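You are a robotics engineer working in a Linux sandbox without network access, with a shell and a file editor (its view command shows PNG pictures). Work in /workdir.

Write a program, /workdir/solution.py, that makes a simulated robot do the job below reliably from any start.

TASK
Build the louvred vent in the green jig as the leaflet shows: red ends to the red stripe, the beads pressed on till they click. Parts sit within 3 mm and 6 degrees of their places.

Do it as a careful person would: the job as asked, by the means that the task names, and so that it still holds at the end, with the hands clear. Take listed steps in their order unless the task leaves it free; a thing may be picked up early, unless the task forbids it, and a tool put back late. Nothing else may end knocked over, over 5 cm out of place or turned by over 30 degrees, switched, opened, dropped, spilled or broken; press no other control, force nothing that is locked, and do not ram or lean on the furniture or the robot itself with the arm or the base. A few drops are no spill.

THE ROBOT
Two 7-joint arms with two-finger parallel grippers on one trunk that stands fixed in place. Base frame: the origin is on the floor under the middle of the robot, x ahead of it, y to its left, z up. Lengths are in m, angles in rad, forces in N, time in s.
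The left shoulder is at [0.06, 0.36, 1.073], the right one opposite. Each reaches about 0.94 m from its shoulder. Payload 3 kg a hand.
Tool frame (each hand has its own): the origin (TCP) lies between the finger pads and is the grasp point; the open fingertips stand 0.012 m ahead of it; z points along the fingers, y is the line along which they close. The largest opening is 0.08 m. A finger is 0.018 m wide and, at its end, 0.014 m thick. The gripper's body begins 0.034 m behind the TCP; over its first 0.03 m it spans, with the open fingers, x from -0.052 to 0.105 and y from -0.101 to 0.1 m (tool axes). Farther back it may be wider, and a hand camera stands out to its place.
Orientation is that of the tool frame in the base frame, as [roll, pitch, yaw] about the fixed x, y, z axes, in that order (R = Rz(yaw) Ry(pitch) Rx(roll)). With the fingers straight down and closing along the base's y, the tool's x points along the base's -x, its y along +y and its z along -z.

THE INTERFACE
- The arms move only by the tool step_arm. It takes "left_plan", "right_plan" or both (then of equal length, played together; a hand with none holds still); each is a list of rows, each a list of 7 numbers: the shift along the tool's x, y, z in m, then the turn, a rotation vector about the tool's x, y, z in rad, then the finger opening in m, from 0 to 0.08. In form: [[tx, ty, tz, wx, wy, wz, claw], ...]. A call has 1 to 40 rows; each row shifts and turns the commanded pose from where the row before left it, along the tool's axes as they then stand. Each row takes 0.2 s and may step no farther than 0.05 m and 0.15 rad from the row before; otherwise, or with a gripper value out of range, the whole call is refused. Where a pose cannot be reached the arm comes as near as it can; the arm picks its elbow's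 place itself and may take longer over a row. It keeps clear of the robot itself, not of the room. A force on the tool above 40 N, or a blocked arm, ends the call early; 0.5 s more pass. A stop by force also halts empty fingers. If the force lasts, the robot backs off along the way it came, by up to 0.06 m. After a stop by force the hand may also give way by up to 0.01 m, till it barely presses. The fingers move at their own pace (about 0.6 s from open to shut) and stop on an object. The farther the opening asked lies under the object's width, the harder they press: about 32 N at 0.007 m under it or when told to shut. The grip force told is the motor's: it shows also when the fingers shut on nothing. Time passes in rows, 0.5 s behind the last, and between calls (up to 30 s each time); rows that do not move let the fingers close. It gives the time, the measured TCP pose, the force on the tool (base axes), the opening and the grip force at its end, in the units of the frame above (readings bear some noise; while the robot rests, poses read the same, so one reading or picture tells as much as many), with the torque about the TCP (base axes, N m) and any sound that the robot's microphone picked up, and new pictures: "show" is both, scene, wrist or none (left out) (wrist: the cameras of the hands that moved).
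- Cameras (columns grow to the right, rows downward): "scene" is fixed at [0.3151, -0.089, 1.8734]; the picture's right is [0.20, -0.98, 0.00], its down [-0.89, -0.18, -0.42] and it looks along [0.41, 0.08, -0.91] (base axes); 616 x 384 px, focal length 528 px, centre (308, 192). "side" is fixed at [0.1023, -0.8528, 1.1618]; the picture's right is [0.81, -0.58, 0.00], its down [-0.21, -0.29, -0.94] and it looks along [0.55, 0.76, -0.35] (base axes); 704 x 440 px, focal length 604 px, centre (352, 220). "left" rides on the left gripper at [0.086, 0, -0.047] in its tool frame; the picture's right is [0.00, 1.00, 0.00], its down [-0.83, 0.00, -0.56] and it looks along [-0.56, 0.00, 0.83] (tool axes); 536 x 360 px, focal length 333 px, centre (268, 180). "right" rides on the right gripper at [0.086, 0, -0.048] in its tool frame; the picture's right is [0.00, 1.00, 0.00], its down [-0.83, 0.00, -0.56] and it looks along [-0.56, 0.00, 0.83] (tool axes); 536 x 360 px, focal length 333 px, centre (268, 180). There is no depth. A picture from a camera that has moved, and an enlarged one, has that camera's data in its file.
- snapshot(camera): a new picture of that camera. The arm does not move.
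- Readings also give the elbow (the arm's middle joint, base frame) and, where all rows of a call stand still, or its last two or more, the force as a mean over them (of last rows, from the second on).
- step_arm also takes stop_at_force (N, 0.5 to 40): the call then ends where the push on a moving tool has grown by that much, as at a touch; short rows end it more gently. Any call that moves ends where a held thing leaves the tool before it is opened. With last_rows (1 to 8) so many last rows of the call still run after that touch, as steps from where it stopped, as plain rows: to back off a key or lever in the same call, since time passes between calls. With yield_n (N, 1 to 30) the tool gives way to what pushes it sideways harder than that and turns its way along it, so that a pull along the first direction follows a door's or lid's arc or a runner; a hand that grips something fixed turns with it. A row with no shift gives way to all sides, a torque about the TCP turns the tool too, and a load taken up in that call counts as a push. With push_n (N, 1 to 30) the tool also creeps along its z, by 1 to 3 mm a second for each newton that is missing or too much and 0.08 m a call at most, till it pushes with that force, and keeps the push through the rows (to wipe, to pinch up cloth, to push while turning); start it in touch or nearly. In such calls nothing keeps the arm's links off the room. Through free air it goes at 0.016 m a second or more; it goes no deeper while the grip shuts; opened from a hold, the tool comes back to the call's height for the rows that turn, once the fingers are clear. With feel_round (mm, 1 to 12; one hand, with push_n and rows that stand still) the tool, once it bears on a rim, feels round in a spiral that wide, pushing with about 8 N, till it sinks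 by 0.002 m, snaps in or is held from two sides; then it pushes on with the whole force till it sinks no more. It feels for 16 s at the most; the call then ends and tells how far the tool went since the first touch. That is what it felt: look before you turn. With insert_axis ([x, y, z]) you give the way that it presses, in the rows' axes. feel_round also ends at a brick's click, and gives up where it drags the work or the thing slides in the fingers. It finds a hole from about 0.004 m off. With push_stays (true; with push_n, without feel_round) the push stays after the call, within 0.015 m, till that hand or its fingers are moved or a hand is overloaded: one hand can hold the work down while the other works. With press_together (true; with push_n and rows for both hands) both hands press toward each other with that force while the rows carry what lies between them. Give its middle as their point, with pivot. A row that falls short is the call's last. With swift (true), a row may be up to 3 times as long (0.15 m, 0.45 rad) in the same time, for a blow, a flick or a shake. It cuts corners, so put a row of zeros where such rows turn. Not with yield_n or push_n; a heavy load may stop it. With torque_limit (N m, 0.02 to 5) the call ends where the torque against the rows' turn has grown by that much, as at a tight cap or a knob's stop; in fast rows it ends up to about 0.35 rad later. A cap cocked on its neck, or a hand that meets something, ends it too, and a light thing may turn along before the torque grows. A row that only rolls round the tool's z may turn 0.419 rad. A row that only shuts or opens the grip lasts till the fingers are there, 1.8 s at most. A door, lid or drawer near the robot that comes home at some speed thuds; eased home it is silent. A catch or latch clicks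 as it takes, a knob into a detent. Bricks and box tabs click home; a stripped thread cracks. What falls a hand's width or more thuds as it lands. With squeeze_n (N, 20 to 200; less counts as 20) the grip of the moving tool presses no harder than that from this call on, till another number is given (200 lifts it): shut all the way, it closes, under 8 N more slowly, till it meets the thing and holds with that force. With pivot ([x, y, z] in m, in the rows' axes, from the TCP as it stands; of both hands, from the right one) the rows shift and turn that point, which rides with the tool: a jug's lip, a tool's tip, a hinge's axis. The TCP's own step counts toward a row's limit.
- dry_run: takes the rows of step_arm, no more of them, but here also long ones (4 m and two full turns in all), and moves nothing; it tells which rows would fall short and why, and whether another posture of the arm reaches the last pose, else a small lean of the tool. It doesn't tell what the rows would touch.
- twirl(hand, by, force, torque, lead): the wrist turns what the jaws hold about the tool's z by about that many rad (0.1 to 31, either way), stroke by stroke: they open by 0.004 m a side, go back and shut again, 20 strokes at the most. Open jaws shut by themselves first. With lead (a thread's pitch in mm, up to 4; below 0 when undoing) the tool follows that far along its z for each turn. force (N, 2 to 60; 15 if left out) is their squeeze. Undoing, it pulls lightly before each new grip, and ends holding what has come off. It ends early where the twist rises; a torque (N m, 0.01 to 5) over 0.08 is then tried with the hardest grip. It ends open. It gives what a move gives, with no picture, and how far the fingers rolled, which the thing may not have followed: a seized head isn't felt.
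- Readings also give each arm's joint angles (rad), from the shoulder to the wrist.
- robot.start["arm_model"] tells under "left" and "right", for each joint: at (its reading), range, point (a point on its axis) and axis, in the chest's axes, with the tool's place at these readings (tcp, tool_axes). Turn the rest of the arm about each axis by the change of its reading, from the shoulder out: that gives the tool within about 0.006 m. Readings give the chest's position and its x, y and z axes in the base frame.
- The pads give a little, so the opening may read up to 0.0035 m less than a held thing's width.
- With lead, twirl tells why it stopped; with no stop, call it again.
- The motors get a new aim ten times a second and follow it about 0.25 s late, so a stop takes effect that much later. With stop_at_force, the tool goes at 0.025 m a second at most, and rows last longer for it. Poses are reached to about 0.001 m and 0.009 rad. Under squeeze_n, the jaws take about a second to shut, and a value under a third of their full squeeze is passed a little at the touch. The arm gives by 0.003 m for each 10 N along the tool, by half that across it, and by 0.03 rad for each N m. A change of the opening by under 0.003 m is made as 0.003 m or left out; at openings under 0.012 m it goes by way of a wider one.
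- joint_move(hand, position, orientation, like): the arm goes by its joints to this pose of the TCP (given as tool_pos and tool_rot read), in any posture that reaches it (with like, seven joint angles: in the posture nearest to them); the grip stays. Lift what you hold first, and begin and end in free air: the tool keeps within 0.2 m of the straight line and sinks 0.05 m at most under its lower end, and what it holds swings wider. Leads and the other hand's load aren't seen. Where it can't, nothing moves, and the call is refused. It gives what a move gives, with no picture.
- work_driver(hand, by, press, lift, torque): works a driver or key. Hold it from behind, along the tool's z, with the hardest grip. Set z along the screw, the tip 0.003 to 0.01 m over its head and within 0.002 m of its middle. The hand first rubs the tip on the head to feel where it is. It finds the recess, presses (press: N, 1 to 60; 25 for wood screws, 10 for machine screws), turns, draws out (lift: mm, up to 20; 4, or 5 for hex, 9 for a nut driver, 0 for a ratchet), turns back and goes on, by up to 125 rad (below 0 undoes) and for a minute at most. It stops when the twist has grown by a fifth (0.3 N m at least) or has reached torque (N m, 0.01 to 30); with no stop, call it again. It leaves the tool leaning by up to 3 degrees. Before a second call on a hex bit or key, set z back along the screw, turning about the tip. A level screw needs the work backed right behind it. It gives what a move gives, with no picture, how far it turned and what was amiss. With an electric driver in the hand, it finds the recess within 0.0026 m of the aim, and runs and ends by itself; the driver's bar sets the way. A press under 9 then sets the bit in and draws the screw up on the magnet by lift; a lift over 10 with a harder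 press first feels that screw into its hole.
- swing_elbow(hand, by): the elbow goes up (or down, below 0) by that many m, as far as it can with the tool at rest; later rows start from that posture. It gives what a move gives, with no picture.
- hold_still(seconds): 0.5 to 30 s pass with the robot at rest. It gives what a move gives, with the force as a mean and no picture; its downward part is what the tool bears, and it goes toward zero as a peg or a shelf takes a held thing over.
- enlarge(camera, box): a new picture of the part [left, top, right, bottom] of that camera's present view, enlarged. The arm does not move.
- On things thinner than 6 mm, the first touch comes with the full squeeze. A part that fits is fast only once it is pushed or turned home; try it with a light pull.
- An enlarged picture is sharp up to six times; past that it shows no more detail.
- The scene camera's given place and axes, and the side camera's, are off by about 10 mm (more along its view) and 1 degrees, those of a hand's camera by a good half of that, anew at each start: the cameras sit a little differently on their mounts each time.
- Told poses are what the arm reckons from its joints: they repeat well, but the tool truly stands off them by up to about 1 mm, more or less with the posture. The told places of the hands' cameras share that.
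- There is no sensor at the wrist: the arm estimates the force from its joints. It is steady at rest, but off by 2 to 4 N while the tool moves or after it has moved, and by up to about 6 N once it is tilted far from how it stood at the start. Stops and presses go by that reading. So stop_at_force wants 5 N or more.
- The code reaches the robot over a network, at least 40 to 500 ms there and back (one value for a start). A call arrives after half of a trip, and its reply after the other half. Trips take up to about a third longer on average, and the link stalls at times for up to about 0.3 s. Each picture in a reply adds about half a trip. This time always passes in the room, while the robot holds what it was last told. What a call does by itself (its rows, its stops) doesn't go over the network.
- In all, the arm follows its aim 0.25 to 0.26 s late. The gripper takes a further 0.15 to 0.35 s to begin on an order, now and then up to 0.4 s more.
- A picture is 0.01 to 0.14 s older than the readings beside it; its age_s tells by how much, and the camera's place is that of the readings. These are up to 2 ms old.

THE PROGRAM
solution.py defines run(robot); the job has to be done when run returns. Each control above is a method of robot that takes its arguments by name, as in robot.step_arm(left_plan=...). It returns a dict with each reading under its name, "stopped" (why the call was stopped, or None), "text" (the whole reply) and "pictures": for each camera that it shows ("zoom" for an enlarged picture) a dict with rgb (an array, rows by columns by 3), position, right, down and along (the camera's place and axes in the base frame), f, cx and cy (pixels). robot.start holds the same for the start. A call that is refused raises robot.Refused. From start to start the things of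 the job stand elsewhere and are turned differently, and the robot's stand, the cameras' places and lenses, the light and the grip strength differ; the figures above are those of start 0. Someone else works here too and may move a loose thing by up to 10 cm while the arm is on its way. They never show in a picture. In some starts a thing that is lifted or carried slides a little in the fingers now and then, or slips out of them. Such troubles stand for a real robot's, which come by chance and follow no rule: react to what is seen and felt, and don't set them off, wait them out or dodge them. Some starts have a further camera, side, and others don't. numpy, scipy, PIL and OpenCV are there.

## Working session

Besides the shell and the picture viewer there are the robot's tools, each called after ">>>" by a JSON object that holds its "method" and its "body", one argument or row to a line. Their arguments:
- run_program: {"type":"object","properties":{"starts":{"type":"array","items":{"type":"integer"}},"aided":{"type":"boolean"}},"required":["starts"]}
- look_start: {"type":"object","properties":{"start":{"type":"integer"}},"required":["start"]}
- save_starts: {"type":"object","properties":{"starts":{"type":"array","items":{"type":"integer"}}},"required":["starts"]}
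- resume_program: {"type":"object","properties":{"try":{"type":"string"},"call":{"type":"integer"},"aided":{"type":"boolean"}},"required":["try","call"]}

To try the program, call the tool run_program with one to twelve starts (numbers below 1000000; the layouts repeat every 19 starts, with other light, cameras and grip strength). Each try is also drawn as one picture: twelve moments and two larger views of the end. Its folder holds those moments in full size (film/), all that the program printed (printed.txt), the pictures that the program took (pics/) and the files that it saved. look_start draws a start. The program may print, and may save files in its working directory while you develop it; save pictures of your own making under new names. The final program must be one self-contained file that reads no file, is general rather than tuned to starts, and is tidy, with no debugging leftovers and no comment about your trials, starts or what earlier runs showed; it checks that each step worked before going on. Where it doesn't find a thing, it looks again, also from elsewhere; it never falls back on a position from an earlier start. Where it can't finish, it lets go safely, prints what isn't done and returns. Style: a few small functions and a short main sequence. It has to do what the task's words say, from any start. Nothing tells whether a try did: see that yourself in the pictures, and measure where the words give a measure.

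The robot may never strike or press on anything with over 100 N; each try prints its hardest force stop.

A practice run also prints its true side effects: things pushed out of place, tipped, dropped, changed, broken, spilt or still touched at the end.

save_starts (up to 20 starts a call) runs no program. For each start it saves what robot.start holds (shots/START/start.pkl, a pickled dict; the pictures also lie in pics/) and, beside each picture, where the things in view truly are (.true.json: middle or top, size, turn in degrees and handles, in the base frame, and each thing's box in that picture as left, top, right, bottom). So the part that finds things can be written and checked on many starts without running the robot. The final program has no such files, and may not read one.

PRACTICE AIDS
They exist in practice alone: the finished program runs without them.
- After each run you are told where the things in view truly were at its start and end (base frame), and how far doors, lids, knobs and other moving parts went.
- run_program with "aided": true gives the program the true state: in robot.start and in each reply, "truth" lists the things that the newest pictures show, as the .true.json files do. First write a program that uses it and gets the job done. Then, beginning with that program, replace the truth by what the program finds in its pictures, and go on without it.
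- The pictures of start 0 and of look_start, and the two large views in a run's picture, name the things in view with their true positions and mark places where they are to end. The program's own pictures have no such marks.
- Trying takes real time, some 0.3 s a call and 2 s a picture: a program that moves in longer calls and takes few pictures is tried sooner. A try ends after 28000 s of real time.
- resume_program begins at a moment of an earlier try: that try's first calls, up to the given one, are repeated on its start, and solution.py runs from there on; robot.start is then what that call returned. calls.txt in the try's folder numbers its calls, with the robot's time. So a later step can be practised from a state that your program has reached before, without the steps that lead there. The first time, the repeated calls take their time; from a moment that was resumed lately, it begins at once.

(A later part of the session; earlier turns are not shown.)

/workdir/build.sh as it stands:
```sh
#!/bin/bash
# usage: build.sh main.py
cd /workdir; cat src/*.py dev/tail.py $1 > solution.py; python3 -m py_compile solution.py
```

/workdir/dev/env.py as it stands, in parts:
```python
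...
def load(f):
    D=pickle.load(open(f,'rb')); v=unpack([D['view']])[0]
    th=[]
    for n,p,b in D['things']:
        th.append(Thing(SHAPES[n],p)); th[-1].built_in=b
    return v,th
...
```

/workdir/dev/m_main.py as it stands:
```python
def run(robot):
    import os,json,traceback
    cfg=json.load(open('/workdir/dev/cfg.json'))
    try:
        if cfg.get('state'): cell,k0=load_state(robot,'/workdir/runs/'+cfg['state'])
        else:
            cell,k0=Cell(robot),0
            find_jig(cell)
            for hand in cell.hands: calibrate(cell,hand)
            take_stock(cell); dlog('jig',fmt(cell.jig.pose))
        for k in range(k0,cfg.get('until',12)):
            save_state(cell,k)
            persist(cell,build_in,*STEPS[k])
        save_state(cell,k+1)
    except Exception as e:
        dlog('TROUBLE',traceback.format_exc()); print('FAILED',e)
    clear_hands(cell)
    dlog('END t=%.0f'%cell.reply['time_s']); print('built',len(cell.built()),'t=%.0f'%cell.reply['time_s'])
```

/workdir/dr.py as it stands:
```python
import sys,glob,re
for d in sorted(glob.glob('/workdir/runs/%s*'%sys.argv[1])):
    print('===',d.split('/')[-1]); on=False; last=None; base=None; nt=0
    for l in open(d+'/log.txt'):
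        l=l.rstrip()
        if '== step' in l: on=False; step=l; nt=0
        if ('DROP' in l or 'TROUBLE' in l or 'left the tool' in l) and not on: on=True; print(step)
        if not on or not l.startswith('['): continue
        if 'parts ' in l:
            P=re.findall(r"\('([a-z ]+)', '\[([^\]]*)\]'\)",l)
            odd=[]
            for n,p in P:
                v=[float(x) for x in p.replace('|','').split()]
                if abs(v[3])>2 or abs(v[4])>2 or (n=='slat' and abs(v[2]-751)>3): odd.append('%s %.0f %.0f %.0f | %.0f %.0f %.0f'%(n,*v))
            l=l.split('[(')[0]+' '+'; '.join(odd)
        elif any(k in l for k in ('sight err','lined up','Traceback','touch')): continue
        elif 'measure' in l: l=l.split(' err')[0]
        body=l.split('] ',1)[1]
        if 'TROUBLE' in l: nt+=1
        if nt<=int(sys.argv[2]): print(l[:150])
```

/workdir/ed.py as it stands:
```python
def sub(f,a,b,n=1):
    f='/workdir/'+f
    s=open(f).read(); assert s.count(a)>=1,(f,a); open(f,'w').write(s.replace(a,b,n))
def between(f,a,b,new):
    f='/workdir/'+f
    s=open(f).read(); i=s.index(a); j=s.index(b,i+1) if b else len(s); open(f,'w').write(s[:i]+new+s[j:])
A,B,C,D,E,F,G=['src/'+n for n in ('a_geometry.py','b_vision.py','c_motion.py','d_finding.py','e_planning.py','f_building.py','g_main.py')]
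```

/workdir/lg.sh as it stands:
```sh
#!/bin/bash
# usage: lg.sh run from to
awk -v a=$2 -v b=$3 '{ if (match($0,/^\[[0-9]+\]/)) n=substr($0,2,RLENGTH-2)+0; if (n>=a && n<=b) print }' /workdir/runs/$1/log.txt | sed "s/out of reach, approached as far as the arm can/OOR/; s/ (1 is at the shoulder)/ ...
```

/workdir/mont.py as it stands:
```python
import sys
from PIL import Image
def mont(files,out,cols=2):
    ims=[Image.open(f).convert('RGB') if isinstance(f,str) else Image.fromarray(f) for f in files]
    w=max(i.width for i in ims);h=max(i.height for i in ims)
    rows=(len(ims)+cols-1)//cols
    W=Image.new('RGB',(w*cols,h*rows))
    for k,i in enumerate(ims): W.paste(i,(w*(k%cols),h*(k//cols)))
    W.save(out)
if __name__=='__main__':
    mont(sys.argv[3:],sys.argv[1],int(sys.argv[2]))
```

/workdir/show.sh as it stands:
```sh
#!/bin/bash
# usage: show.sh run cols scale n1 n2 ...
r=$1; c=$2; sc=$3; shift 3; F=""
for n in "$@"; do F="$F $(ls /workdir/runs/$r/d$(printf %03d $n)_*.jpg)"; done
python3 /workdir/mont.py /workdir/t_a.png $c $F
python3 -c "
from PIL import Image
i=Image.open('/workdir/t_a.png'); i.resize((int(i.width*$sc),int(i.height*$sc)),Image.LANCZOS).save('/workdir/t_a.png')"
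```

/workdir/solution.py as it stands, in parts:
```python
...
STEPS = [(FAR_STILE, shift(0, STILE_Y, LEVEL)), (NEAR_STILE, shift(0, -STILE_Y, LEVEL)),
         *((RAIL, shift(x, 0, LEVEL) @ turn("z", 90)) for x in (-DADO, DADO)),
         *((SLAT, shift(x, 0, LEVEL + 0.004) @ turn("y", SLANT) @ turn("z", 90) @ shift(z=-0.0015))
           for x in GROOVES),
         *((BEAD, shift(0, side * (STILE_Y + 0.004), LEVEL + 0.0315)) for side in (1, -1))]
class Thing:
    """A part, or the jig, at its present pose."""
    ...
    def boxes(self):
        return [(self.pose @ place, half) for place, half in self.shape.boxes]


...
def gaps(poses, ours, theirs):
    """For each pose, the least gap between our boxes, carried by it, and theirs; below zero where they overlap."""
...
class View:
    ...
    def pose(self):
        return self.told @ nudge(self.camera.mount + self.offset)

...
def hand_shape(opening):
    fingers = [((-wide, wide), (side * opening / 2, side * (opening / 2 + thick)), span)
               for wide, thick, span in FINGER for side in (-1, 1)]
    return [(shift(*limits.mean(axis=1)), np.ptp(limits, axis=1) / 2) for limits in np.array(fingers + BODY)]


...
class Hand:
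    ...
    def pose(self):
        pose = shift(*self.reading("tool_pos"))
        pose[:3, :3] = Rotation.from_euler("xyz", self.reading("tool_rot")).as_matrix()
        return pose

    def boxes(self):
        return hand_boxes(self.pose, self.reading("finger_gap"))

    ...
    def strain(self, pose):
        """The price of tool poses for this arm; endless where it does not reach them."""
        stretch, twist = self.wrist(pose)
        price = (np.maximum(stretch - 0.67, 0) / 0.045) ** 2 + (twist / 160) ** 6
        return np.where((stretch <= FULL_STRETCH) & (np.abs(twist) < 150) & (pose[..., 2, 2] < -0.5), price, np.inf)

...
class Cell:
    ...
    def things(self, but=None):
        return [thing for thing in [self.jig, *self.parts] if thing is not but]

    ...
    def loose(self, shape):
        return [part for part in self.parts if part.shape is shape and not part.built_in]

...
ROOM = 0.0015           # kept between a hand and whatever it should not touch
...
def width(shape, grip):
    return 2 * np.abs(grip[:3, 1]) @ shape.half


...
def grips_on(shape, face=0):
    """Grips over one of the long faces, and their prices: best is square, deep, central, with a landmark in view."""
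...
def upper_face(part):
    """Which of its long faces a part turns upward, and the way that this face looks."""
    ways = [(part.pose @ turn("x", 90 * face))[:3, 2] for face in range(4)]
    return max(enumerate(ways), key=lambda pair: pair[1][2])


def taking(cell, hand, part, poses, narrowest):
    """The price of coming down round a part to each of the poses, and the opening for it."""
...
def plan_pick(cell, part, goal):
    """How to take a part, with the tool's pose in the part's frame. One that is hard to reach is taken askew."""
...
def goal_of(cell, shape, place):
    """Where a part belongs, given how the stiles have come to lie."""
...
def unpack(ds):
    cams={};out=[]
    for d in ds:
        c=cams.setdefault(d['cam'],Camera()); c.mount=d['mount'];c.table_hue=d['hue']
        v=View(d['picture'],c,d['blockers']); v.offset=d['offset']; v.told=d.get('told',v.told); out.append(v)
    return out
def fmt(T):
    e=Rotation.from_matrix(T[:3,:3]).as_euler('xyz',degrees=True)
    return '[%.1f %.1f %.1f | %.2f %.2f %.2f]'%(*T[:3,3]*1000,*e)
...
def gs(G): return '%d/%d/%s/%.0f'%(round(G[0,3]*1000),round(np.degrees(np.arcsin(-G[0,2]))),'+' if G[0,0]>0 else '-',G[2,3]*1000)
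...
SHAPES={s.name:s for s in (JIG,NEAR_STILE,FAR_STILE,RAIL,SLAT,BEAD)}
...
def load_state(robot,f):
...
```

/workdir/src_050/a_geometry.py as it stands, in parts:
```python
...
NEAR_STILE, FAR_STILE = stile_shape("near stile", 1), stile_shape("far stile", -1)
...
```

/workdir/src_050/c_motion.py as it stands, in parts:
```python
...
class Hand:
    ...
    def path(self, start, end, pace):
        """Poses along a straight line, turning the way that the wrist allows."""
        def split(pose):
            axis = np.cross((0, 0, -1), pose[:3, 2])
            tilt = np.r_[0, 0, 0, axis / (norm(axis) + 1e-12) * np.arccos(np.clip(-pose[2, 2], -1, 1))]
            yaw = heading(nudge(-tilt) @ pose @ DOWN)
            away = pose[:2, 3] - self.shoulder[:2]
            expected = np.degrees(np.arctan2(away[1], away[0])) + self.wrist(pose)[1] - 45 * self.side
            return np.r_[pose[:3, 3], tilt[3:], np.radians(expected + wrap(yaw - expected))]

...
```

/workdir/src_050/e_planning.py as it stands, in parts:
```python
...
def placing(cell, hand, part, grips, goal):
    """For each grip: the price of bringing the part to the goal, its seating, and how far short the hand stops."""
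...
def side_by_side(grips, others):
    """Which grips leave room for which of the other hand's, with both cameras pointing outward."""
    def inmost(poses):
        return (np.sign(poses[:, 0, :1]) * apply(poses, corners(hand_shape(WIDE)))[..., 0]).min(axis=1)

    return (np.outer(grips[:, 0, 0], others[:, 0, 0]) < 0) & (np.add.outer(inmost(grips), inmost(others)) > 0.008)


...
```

```bash
cd /workdir; python3 dr.py 052_start74 2 | cut -c1-135; python3 dr.py 052_start75 4| cut -c1-135; python3 dr.py 052_start76 2| cut -c1-135;python3 dr.py 052_start77 2| cut -c1-135
```

```text
=== 052_start74
[214] == step 6 t=413
[228] DROP left [684.8 24.1 817.8 | 144.73 1.72 179.11]
[228] TROUBLE the slat slipped out of the left hand
[248] parts 12  slat 709 22 784 | 90 -0 178
[252]   inspect 0.86 0.35 [0.27 19.52 49.74 | 130.00 -1.38 -2.36]
[252] pick left slat 75/0/+/-0 skew 0 open 75
[254]   seen 0.94 [-0.08 0.68 0.69 | -0.00 0.22 -0.04]
[266]   examine 0.91 1.00 in hand [0.07 -0.11 -0.25 | -0.19 -0.06 -0.62]
[268]   examine 0.92 1.00 in hand [-0.05 -0.08 -0.29 | -0.17 0.25 -0.32]
[269]   chain ['75/0/+/-0', '-50/0/-/16']
[284]   measure 0.88 1.00
[289]   started [-0.91 -3.40 45.08 | -0.05 0.17 -0.03] [1.2 0.8 2.8]
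[292]   in [-0.18 -2.31 35.71 | 0.19 -0.10 -0.22] short 28.0 [0.8 0.  1.9]
[296]   pushed right from 35.9 to 1.3 [1.3 0.4 1.1]
[303]   inspect 0.96 0.96 [0.00 0.25 0.60 | 0.52 -0.24 0.00]
[368] == step 9 t=724
[382] DROP left [648.1 -92.5 828.6 | 144.27 8.48 174.29]
[382] TROUBLE the slat slipped out of the left hand
[402] parts 12  slat 703 -89 784 | 89 -0 172
[406]   inspect 0.85 0.07 [6.56 21.36 52.21 | 129.08 -4.41 -9.77]
[406] pick left slat 50/0/+/-0 skew 0 open 75
[409]   seen 0.94 [-0.22 -0.82 1.36 | 0.01 0.16 -0.03]
[419]   examine 0.76 1.00 in hand [-0.49 1.17 -0.31 | -2.51 1.73 0.87]
[420]    ! ['right hand OOR: row 4 (row 4: the arm would meet the other arm; short by 0.009 m and 0.087 rad)']
[421]    ! ['right hand OOR: row 1 (row 1: the arm would meet the other arm; short by 0.011 m and 0.105 rad)']
[422]    ! ['right hand OOR: row 1 (row 1: the arm would meet the other arm; short by 0.011 m and 0.105 rad)']
[425]    ! ['right hand OOR: row 2 (row 2: the arm would meet the other arm; short by 0.011 m and 0.105 rad)']
[426]    ! ['right hand OOR: row 1 (row 1: the arm would meet the other arm; short by 0.011 m and 0.105 rad)']
[427]    ! ['right hand OOR: row 1 (row 1: the arm would meet the other arm; short by 0.011 m and 0.105 rad)']
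[430]    ! ['right hand OOR: row 2 (row 2: the arm would meet the other arm; short by 0.011 m and 0.105 rad)']
[431]    ! ['right hand OOR: row 1 (row 1: the arm would meet the other arm; short by 0.011 m and 0.105 rad)']
[432]    ! ['right hand OOR: row 1 (row 1: the arm would meet the other arm; short by 0.011 m and 0.105 rad)']
[432] TROUBLE the right hand falls short
[460] parts 12  slat 782 551 724 | 90 -0 135
[460] pick left slat 62/0/+/-0 skew 0 open 75
[462]   seen 0.94 [-0.82 -0.23 0.01 | 0.00 0.04 -0.04]
[473]   examine 0.93 1.00 in hand [0.15 0.25 0.36 | -0.94 0.28 -0.24]
[474]    ! ['right hand OOR: row 5 (row 5: the arm would meet the other arm; short by 0.012 m and 0.105 rad)']
[475]    ! ['right hand OOR: row 1 (row 1: the arm would meet the other arm; short by 0.012 m and 0.105 rad)']
[476]    ! ['right hand OOR: row 1 (row 1: the arm would meet the other arm; short by 0.012 m and 0.105 rad)']
[479]    ! ['right hand OOR: row 2 (row 2: the arm would meet the other arm; short by 0.012 m and 0.105 rad)']
[480]    ! ['right hand OOR: row 1 (row 1: the arm would meet the other arm; short by 0.012 m and 0.105 rad)']
[481]    ! ['right hand OOR: row 1 (row 1: the arm would meet the other arm; short by 0.012 m and 0.105 rad)']
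[484]    ! ['right hand OOR: row 2 (row 2: the arm would meet the other arm; short by 0.012 m and 0.105 rad)']
[485]    ! ['right hand OOR: row 1 (row 1: the arm would meet the other arm; short by 0.012 m and 0.105 rad)']
[486]    ! ['right hand OOR: row 1 (row 1: the arm would meet the other arm; short by 0.012 m and 0.105 rad)']
=== 052_start75
[243] == step 7 t=550
[254] DROP left [672.9 -29.1 858.0 | 145.02 0.29 -179.97]
[254] TROUBLE the slat slipped out of the left hand
[275] parts 11  
[290] parts 11  
[306] parts 11  
[306] pick left slat -38/0/-/20 skew 0 open 26
[308]   seen 0.90 [0.59 -0.07 -0.48 | 0.03 -0.00 0.09]
[317]   measure 0.89 1.00
[322]   started [0.56 -3.08 45.95 | -0.00 -0.25 0.13] [-2.4  0.   3.5]
[324]   in [0.81 -2.99 37.69 | -0.14 -0.30 0.19] short 38.0 [-3.6  1.4  4. ]
[329]   pushed right from 38.2 to 39.0 [-1.4 -0.8  3.1]
[334]   inspect 0.55 0.19 [0.00 0.00 39.04 | 0.00 0.00 0.00]
[334] TROUBLE the slat is not in its place
[353] parts 10  
[367] parts 11  slat 728 -1 769 | -89 -17 2
[381] parts 11  slat 728 -1 769 | -89 -17 2
[385]   inspect 0.54 0.26 [18.50 -21.77 28.98 | -127.78 -19.96 -6.73]
[385] pick left slat 75/0/+/0 skew 0 open 59
[387]   seen 0.68 [1.72 0.95 -0.41 | -0.01 0.05 0.07]
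[397]   examine 0.70 0.45 in hand [2.79 20.51 0.03 | -9.17 2.35 -11.01]
[398]    ! ['right hand OOR: row 5 (row 5: the arm would meet the other arm; short by 0.005 m and 0.035 rad)']
[399]    ! ['right hand OOR: row 1 (row 1: the arm would meet the other arm; short by 0.016 m and 0.035 rad)']
[400]    ! ['right hand OOR: row 1 (row 1: the arm would meet the other arm; short by 0.015 m and 0.035 rad)']
[403]    ! ['right hand OOR: row 2 (row 2: the arm would meet the other arm; short by 0.015 m and 0.035 rad)']
[404]    ! ['right hand OOR: row 1 (row 1: the arm would meet the other arm; short by 0.014 m and 0.035 rad)']
[405]    ! ['right hand OOR: row 1 (row 1: the arm would meet the other arm; short by 0.015 m and 0.035 rad)']
[408]    ! ['right hand OOR: row 2 (row 2: the arm would meet the other arm; short by 0.014 m and 0.035 rad)']
[409]    ! ['right hand OOR: row 1 (row 1: the arm would meet the other arm; short by 0.014 m and 0.035 rad)']
[410]    ! ['right hand OOR: row 1 (row 1: the arm would meet the other arm; short by 0.014 m and 0.035 rad)']
[410] TROUBLE the right hand falls short
[438] parts 12  slat 995 136 745 | -41 -8 96; slat 879 331 726 | 90 0 0
[438] pick left slat -75/0/-/-0 skew 0 open 75
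[440]   seen 0.89 [1.21 -2.01 0.20 | -0.00 -0.05 0.04]
[451]   examine 0.84 1.00 in hand [0.37 -0.71 -0.69 | -0.81 -0.57 0.40]
[453]   examine 0.87 1.00 in hand [0.26 -0.48 -0.33 | -0.65 -0.57 0.32]
[454]   chain ['-75/1/-/3', '50/0/+/20']
[458] TROUBLE the hands do not meet
[483] parts 12  slat 879 329 726 | 90 0 -15; slat 987 6 760 | -36 -2 91
[483] pick left slat -75/0/-/-0 skew 0 open 75
[486]   seen 0.89 [1.72 -1.84 0.63 | -0.00 0.17 0.03]
[496]   examine 0.93 1.00 in hand [-2.50 -0.29 -0.04 | -0.72 0.60 0.22]
[498]   examine 0.97 1.00 in hand [-2.62 -0.03 0.27 | -0.70 0.49 0.22]
[499]   chain ['-74/0/-/1', '50/0/+/20']
=== 052_start76
[196] == step 4 t=452
[209] DROP left [696.5 88.8 823.5 | 140.60 0.00 -179.97]
[209] TROUBLE the slat slipped out of the left hand
[229] parts 12  slat 711 91 785 | 82 0 -1
[233]   inspect 0.82 0.03 [1.02 -25.20 52.15 | 42.15 -0.87 -0.21]
[233] pick left slat -50/0/-/-0 skew 0 open 75
[235]   seen 0.85 [0.07 -1.00 -0.19 | 0.01 0.18 0.07]
[245]   examine 0.94 1.00 in hand [-1.80 4.20 0.26 | 6.48 -0.41 0.31]
[249]   examine 0.97 0.77 in hand [-1.34 3.94 -0.08 | 6.62 0.06 -0.31]
[251]   chain ['-50/0/-/1', '62/10/+/22', '-50/0/-/16']
[260]   chain ['62/10/+/22', '-50/0/-/16']
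[262]   measure 0.83 0.73
[272]   measure 0.55 0.54
[276]   examine 0.94 0.90 in hand [-4.39 -0.29 3.35 | -0.05 3.25 0.01]
[279]   measure 0.78 0.69
[284]   started [-0.09 -0.12 44.43 | 0.08 0.07 0.03] [-1.9  1.7  0.4]
[286]   in [-0.00 -0.27 9.54 | 0.08 -0.03 0.11] short 12.0 [-0.8  2.6  2.6]
[291]   pushed right from 9.6 to 0.6 [-0.7 -1.7 -2.2]
[297]   inspect 0.96 0.96 [-0.00 0.11 0.46 | 1.07 -0.23 0.10]
[357] == step 7 t=838
[368] DROP left [672.3 -30.1 857.7 | 145.07 -0.11 179.79]
[368] TROUBLE the slat slipped out of the left hand
[388] parts 11  
[402] parts 11  
[417] parts 11  
[417] pick left slat -38/0/-/20 skew 0 open 26
[419]   seen 0.90 [0.83 0.20 -0.27 | -0.05 0.07 -0.13]
[427]   measure 0.72 0.54
[431]   examine 0.92 1.00 in hand [-1.33 0.03 -1.07 | -0.01 -0.13 -0.03]
[434]   measure 0.80 0.79
[439]   started [0.87 -3.67 44.43 | -0.10 -0.31 0.32] [-0.5  0.1  2.3]
[441]   in [1.83 -3.05 36.99 | -0.13 -0.39 0.22] short 38.0 [-0.4  1.5  2.6]
[447]   pushed right from 37.6 to 1.2 [-1.5 -1.7 -0.3]
[453]   inspect 0.65 0.65 [0.00 -0.51 -0.27 | 0.07 -0.30 0.15]
[485] == step 9 t=1172
[485] TROUBLE no slat is in sight and in reach
[506] parts 11  
[520] parts 11  
[534] parts 11  
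[534] TROUBLE no slat is in sight and in reach
[551] parts 11  
[567] parts 11  
[581] parts 11  
=== 052_start77
[169] == step 5 t=369
[179] DROP left [686.9 81.5 857.2 | 150.40 8.19 175.78]
[179] TROUBLE the slat slipped out of the left hand
[201] parts 11  slat 654 263 752 | 6 0 -180
[217] parts 12  slat 654 264 752 | 5 0 -180; slat 666 192 737 | -61 -0 0
[217] pick left slat -25/-10/-/22 skew 0 open 26
[220]   seen 0.96 [-1.80 0.02 -0.04 | 0.13 0.02 0.13]
[229]   measure 0.91 1.00
[234]   started [-0.05 -0.09 44.38 | 0.09 0.14 -0.01] [-1.5  0.8  2.1]
[236]   in [0.13 -0.07 2.33 | 0.22 0.10 0.01] short 2.0 [-1.8 -0.3  4.1]
[242]   inspect 0.89 0.84 [-0.08 -1.17 0.10 | -0.81 0.79 -1.47]
[242] == step 6 t=537
[251] DROP left [662.8 -39.7 853.4 | 145.02 0.29 -179.28]
[251] TROUBLE the slat slipped out of the left hand
[272] parts 11  slat 654 263 752 | 5 0 180; slat 665 191 736 | -61 -0 0
[287] parts 12  slat 654 264 752 | 5 0 180; slat 665 192 736 | -61 -0 0; slat 655 193 725 | 90 -0 -0
[287] pick left slat 50/0/+/16 skew 0 open 34
[290]   seen 0.90 [-0.18 0.47 0.07 | -0.07 -0.02 0.19]
[298]   measure 0.88 1.00
[303]   started [-0.38 3.74 46.35 | 0.20 -0.13 -0.04] [-3.2  0.4  5.5]
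[306]   in [-1.26 2.95 42.30 | 0.12 0.06 -0.10] short 28.0 [-0.8  0.3  1. ]
[311]   pushed right from 42.4 to 2.2 [0.2 1.9 1.6]
[317]   inspect 0.88 0.88 [0.00 0.14 0.63 | 0.61 -0.48 0.05]
[362] == step 8 t=821
[366] TROUBLE the slat is no longer where it was
[386] parts 12  slat 665 191 736 | -60 -0 0; slat 521 61 812 | -68 -4 89
[386] pick left slat 75/0/+/0 skew 0 open 75
[388]   seen 0.36 [8.37 0.44 8.91 | 0.02 -0.19 0.04]
[388] TROUBLE the slat is no longer where it was
[408] parts 11  slat 666 191 736 | -60 -0 0
[423] parts 11  slat 665 190 736 | -60 -0 0
[437] parts 12  slat 665 191 736 | -60 -0 0; slat 522 -84 812 | -66 22 100
[437] pick left slat 50/0/+/0 skew 0 open 75
[439]   seen 0.12 [-2.02 0.49 7.70 | -0.31 -0.54 0.22]
```

```bash
cd /workdir; cat > t12.py <<'EOF'
import re,glob,os
for d in sorted(glob.glob('runs/0*')):
    if not os.path.exists(d+'/log.txt'): continue
    L=open(d+'/log.txt').read().split('\n')
    T={}
    for l in open(d+'/calls.txt'):
        p=l.split()
        try: T[int(p[0])]=float(p[1])
        except: pass
    if 'resum' in open(d+'/calls.txt').read()[:300]: pass
    seen=None
    for i,l in enumerate(L):
        m=re.match(r'\[(\d+)\]',l)
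        if not m: continue
        n=int(m.group(1))
        if ' seen ' in l: seen=n; j=i
        if ('slipped' in l) and seen and not any('DROP' in x for x in L[i-3:i]):
            print(d[5:],l.split('TROUBLE')[-1][:45],'calls since seen',n-seen,'dt %.1f'%(T.get(n,0)-T.get(seen,0)), [re.sub(r'.*(row \d+).*',r'\1',x) for x in L[i-2:i] if 'left the tool' in x], L[i-1].split('] ')[1][:12] if 'left the' not in L[i-1] else L[i-2].split('] ')[1][:12])
EOF
python3 t12.py; sed -n 1,3p runs/052_start73/calls.txt; sed -n 72,82p runs/052_start73/calls.txt
```

```text
026_start40  the end rail slipped out of the left hand calls since seen 12 dt 27.4 []   examine 0.
026_start40  the slat slipped out of the left hand calls since seen 5 dt 8.4 ['row 4']   seen 0.93 
026_start40  the slat slipped out of the right hand calls since seen 15 dt 31.1 []   examine 0.
026_start52  the slat slipped out of the left hand calls since seen 13 dt 31.3 []   examine 0.
026_start52  the bead slipped out of the right hand calls since seen 6 dt 12.3 ['row 5']   seen 0.94 
027_start38  the bead slipped out of the right hand calls since seen 40 dt 87.4 []   measure 0.
027_start46  the slat slipped out of the left hand calls since seen 6 dt 9.2 ['row 5']   seen 0.96 
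027_start49  the slat slipped out of the left hand calls since seen 5 dt 7.2 ['row 4']   seen 0.97 
027_start59  the slat slipped out of the left hand calls since seen 5 dt 8.0 ['row 4']   seen 0.93 
027_start59  the slat slipped out of the right hand calls since seen 5 dt 8.3 ['row 4']   seen 0.87 
031_start46  the near stile slipped out of the right hand calls since seen 9 dt 21.9 ['row 3']   measure 0.
031_start46  the bead slipped out of the right hand calls since seen 13 dt 29.2 []   examine 0.
048_start46  the slat slipped out of the left hand calls since seen 7 dt 22.5 ['row 3']   seen 0.68 
048_start46  the slat slipped out of the left hand calls since seen 13 dt 29.6 []   examine 0.
051_start63  the end rail slipped out of the left hand calls since seen 11 dt 25.7 []   examine 0.
051_start70  the near stile slipped out of the right hand calls since seen 8 dt 15.0 ['row 16']   seen 0.89 
051_start70  the bead slipped out of the right hand calls since seen 6 dt 9.7 ['row 4']   seen 0.95 
051_start71  the far stile slipped out of the right hand calls since seen 6 dt 11.8 ['row 6']   seen 0.93 
052_start73  the near stile slipped out of the right hand calls since seen 7 dt 12.3 ['row 4']   seen 0.86 
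052_start78  the end rail slipped out of the left hand calls since seen 14 dt 27.2 []   examine 0.
052_start78  the end rail slipped out of the right hand calls since seen 15 dt 26.8 []   examine 0.
1 2.6 s step_arm
2 5.8 s step_arm
3 5.9 s snapshot
72 146.3 s step_arm
73 146.4 s snapshot
74 148.9 s step_arm
75 149.9 s step_arm
76 152.3 s step_arm
77 154.3 s step_arm
78 155.7 s step_arm
79 157.5 s step_arm
80 158.7 s step_arm
81 160.3 s hold_still
82 161.1 s step_arm
```

```bash
cd /workdir; cat > e3.py <<'EOF'
from ed import *
sub(E,'''    return 2 * np.abs(grip[:3, 1]) @ shape.half''','''    return 2 * shape.half[np.abs(grip[:3, 1]).argmax()]''')
EOF
python3 e3.py; ./build.sh dev/m_main.py
cat > dev/off.py <<'EOF'
import re,glob,sys,pickle,time
exec(open('/workdir/solution.py').read().split('def run(robot):\n    import os')[0].split('DROP={')[0])
dlog=lambda *a:None
def offline(run,state,pkl=None):
    class Rb: start={}; Refused=RuntimeError
    cell,k=load_state(Rb(),'/workdir/runs/%s/state%02d.pkl'%(run,state)); cell.reply=cell.robot.start
    if pkl is not None:
        D=pickle.load(open(glob.glob('/workdir/runs/%s/d%03d_*.pkl'%(run,pkl))[0],'rb')); cell.parts=[]
        for n,p,b in D['things'][1:]:
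            cell.parts.append(Thing(SHAPES[n],p)); cell.parts[-1].built_in=b
    return cell,k
def surveys(run):
    n=[int(f.split('/')[-1][1:4]) for f in sorted(glob.glob('/workdir/runs/%s/d*_survey.pkl'%run))]
    return n[::6]
def views_of(run,n): return unpack([pickle.load(open('/workdir/runs/%s/d%03d_survey.pkl'%(run,i),'rb'))['view'] for i in range(n,n+6)])
EOF
cat > t13.py <<'EOF'
exec(open('dev/off.py').read())
for run,st,shape in (('052_start73',1,NEAR_STILE),('052_start72',0,FAR_STILE)):
    cell,k=offline(run,st,surveys(run)[-1])
    part=cell.loose(shape)[0]; goal=goal_of(cell,*STEPS[k]); print(fmt(part.pose),upper_face(part))
    face=upper_face(part)[0]; grips,prices=grips_on(shape,face)
    for hand in cell.hands:
        extra,op=taking(cell,hand,part,part.pose@grips,width(shape,grips[0]))
        print(hand.name,len(grips),(hand.strain(part.pose@grips)<np.inf).sum(),(extra<np.inf).sum(),sorted({gs(g) for g in grips[extra<np.inf]})[:12])
        P=part.pose@grips; ok=hand.strain(P)<np.inf
        if ok.any():
          for t in cell.things(part): 
            g=gaps(P[ok],hand_shape(0.058),t.boxes())
            if g.min()<ROOM: print('   ',t.shape.name,fmt(t.pose),(g<ROOM).mean())
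          print('   self',(gaps(P[ok],hand_shape(0.078),part.boxes())<ROOM).mean())
    print(plan_pick(cell,part,goal))
EOF
python3 t13.py
```

```text
[866.8 -289.8 732.9 | 90.09 0.02 -8.06] (3, array([ 0.0002, -0.0016,  1.    ]))
left 666 0 0 []
right 666 266 257 ['-100/-10/+/-0', '-100/-10/-/-0', '-100/-20/+/-0', '-100/-20/-/-0', '-100/-30/+/-0', '-100/-30/-/-0', '-100/-40/+/-0', '-100/0/+/-0', '-100/0/-/-0', '-100/10/+/-0', '-100/10/-/-0', '-100/20/+/-0']
   self 0.0
None
[717.5 -469.9 733.0 | 89.89 0.05 -179.35] (3, array([-0.0008, -0.0019,  1.    ]))
left 666 0 0 []
right 666 518 0 []
    near stile [764.3 -394.2 747.0 | -0.41 -0.05 167.35] 0.7142857142857143
    bead [718.7 -523.0 728.5 | 0.07 0.02 0.18] 1.0
   self 0.0
None
```

```bash
cd /workdir; cat > t13.py <<'EOF'
exec(open('dev/off.py').read())
run,st,shape=('052_start73',1,NEAR_STILE)
cell,k=offline(run,st,surveys(run)[-1])
part=cell.loose(shape)[0]; goal=goal_of(cell,*STEPS[k])
face=upper_face(part)[0]; grips,prices=grips_on(shape,face)
hand=cell.right
extra,op=taking(cell,hand,part,part.pose@grips,0.05); g=grips[extra<np.inf]
taken,ex=grips_on(shape,0)
S=side_by_side(g,taken); print(S.sum(),len(taken),sorted({gs(x) for x in g[S.any(axis=1)]}),sorted({gs(x) for x in taken[S.any(axis=0)]}))
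print(sorted({round(x[0,3]*1000) for x in taken}))
for h in cell.hands:
    p=placing(cell,h,part,taken,goal)[0]; print(h.name,(p<np.inf).sum(),(p[S.any(axis=0)]<np.inf).sum())
EOF
python3 t13.py | cut -c1-900
```

```text
6761 654 ['-100/-10/-/-0', '-100/-20/-/-0', '-100/-30/-/-0', '-100/0/-/-0', '-100/10/-/-0', '-100/20/-/-0', '-12/-10/-/-0', '-12/-20/-/-0', '-25/-10/-/-0', '-25/-20/-/-0', '-25/0/-/-0', '-38/-10/-/-0', '-38/-20/-/-0', '-38/0/-/-0', '-50/-10/-/-0', '-50/-20/-/-0', '-50/0/-/-0', '-62/-10/-/-0', '-62/-20/-/-0', '-62/-30/-/-0', '-62/0/-/-0', '-62/10/-/-0', '-75/-10/-/-0', '-75/-20/-/-0', '-75/-30/-/-0', '-75/0/-/-0', '-75/10/-/-0', '-88/-10/-/-0', '-88/-20/-/-0', '-88/-30/-/-0', '-88/0/-/-0', '-88/10/-/-0', '0/-10/-/-0', '0/-20/-/-0', '12/-10/-/-0', '12/-20/-/-0', '25/-20/-/-0', '38/-20/-/-0'] ['-12/0/+/17', '-12/0/+/22', '-12/0/+/27', '-12/10/+/18', '-12/10/+/23', '-12/10/+/28', '-25/10/+/18', '-25/10/+/23', '-25/10/+/28', '-25/20/+/24', '-25/20/+/29', '-38/20/+/24', '-38/20/+/29', '0/0/+/17', '0/0/+/22', '0/0/+/27', '0/10/+/18', '0/10/+/23', '0/10/+/28', '0/20/+/29', '100/-10/+/18', '100/-
[-100, -88, -75, -62, -50, -38, -25, -12, 0, 12, 25, 38, 50, 62, 75, 88, 100]
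left 341 0
right 353 132
```

```bash
cd /workdir; ./lg.sh 052_start75 451 459 | cut -c1-200;  ./lg.sh 052_start75 496 560 | grep -v parts| cut -c1-200; ls runs/052_start75/*.jpg | grep -v survey | tail -9
```

```text
[451]   examine 0.84 1.00 in hand [0.37 -0.71 -0.69 | -0.81 -0.57 0.40]
[453]   examine 0.87 1.00 in hand [0.26 -0.48 -0.33 | -0.65 -0.57 0.32]
[454]   chain ['-75/1/-/3', '50/0/+/20']
[458]    ! ['stopped in row 6 (right hand): touch']
[458] TROUBLE the hands do not meet
[496]   examine 0.93 1.00 in hand [-2.50 -0.29 -0.04 | -0.72 0.60 0.22]
[498]   examine 0.97 1.00 in hand [-2.62 -0.03 0.27 | -0.70 0.49 0.22]
[499]   chain ['-74/0/-/1', '50/0/+/20']
[504]    ! ['stopped in row 5 (right hand): touch']
[504] TROUBLE the hands do not meet
[531] pick left slat -75/0/-/-0 skew 0 open 75
[533]   seen 0.87 [0.40 -1.77 1.67 | -0.00 -0.09 0.03]
[544]   examine 0.72 1.00 in hand [-1.31 -0.30 -0.42 | 0.10 0.86 -0.11]
[546]   examine 0.85 1.00 in hand [-1.62 -0.11 -0.34 | -0.40 -0.04 0.61]
[547]   chain ['-73/1/-/2', '50/0/+/20']
[552]    ! ['stopped in row 7 (right hand): touch']
[552] TROUBLE the hands do not meet
[552] TROUBLE Traceback (most recent call last):
  File "solution.py", line 1565, in run
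    persist(cell,build_in,*STEPS[k])
    ~~~~~~~^^^^^^^^^^^^^^^^^^^^^^^^^
  File "solution.py", line 1436, in persist
    raise Trouble("the same step went wrong again and again")
<run_path>.Trouble: the same step went wrong again and again

[559]    ! ['stopped in row 21 (left hand): touch']
runs/052_start75/d089_pick.jpg
runs/052_start75/d090_examine.jpg
runs/052_start75/d091_examine.jpg
runs/052_start75/d098_pick.jpg
runs/052_start75/d099_examine.jpg
runs/052_start75/d100_examine.jpg
runs/052_start75/d107_pick.jpg
runs/052_start75/d108_examine.jpg
runs/052_start75/d109_examine.jpg
```

```bash
cd /workdir; ./show.sh 052_start75 2 0.6 98 99 100 109; sed -n 497,506p runs/052_start75/calls.txt; ls runs/052_start75/film
```

```text
497 1202.9 s step_arm
498 1203.3 s snapshot
499 1208.0 s step_arm
500 1212.7 s step_arm
501 1214.0 s step_arm
502 1219.2 s step_arm
503 1220.7 s step_arm
504 1222.8 s step_arm
505 1224.7 s hold_still
506 1226.1 s step_arm
00_0s.png
01_43s.png
02_81s.png
03_151s.png
04_215s.png
05_340s.png
06_464s.png
07_679s.png
08_799s.png
09_990s.png
10_1175s.png
11_1391s.png
```

View /workdir/t_a.png

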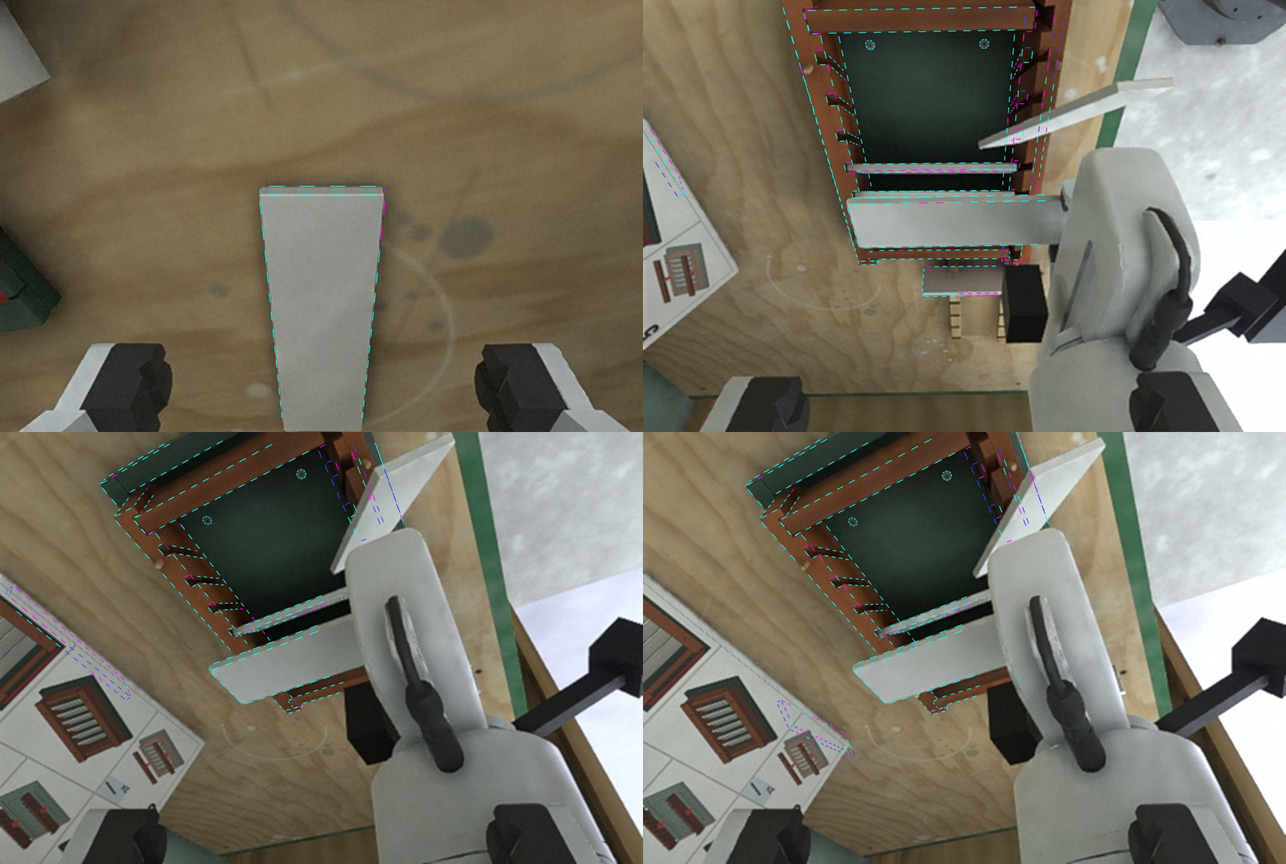

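```bash
cd /workdir; python3 - <<'EOF'
exec(open('dev/off.py').read())
import subprocess
F=[]
for run,i,off in (('052_start76',1,(0,3)),('052_start75',0,(0,3)),('052_start67',0,(0,3)),('052_start77',2,(0,1))):
    s=surveys(run); print(run,s)
    for o in off: F.append(glob.glob('runs/%s/d%03d_survey.jpg'%(run,s[i]+o))[0])
subprocess.run(['python3','mont.py','t_a.png','2']+F)
from PIL import Image
i=Image.open('t_a.png'); print(i.size); i.resize((int(i.width*.6),int(i.height*.6)),Image.LANCZOS).save('t_a.png')
EOF
```

```text
052_start76 [33, 62, 68, 74, 93, 99, 105, 111, 117, 123, 129, 135, 141, 147, 153, 159, 165, 171, 177]
052_start75 [39, 45, 51, 62, 68, 74, 83, 92, 101]
052_start67 [7, 13, 19, 25, 31, 37, 43, 49, 55, 61, 67, 73, 79, 85, 91]
052_start77 [27, 33, 45, 51, 73, 80, 86, 92, 99, 108, 116]
(2144, 2880)
```

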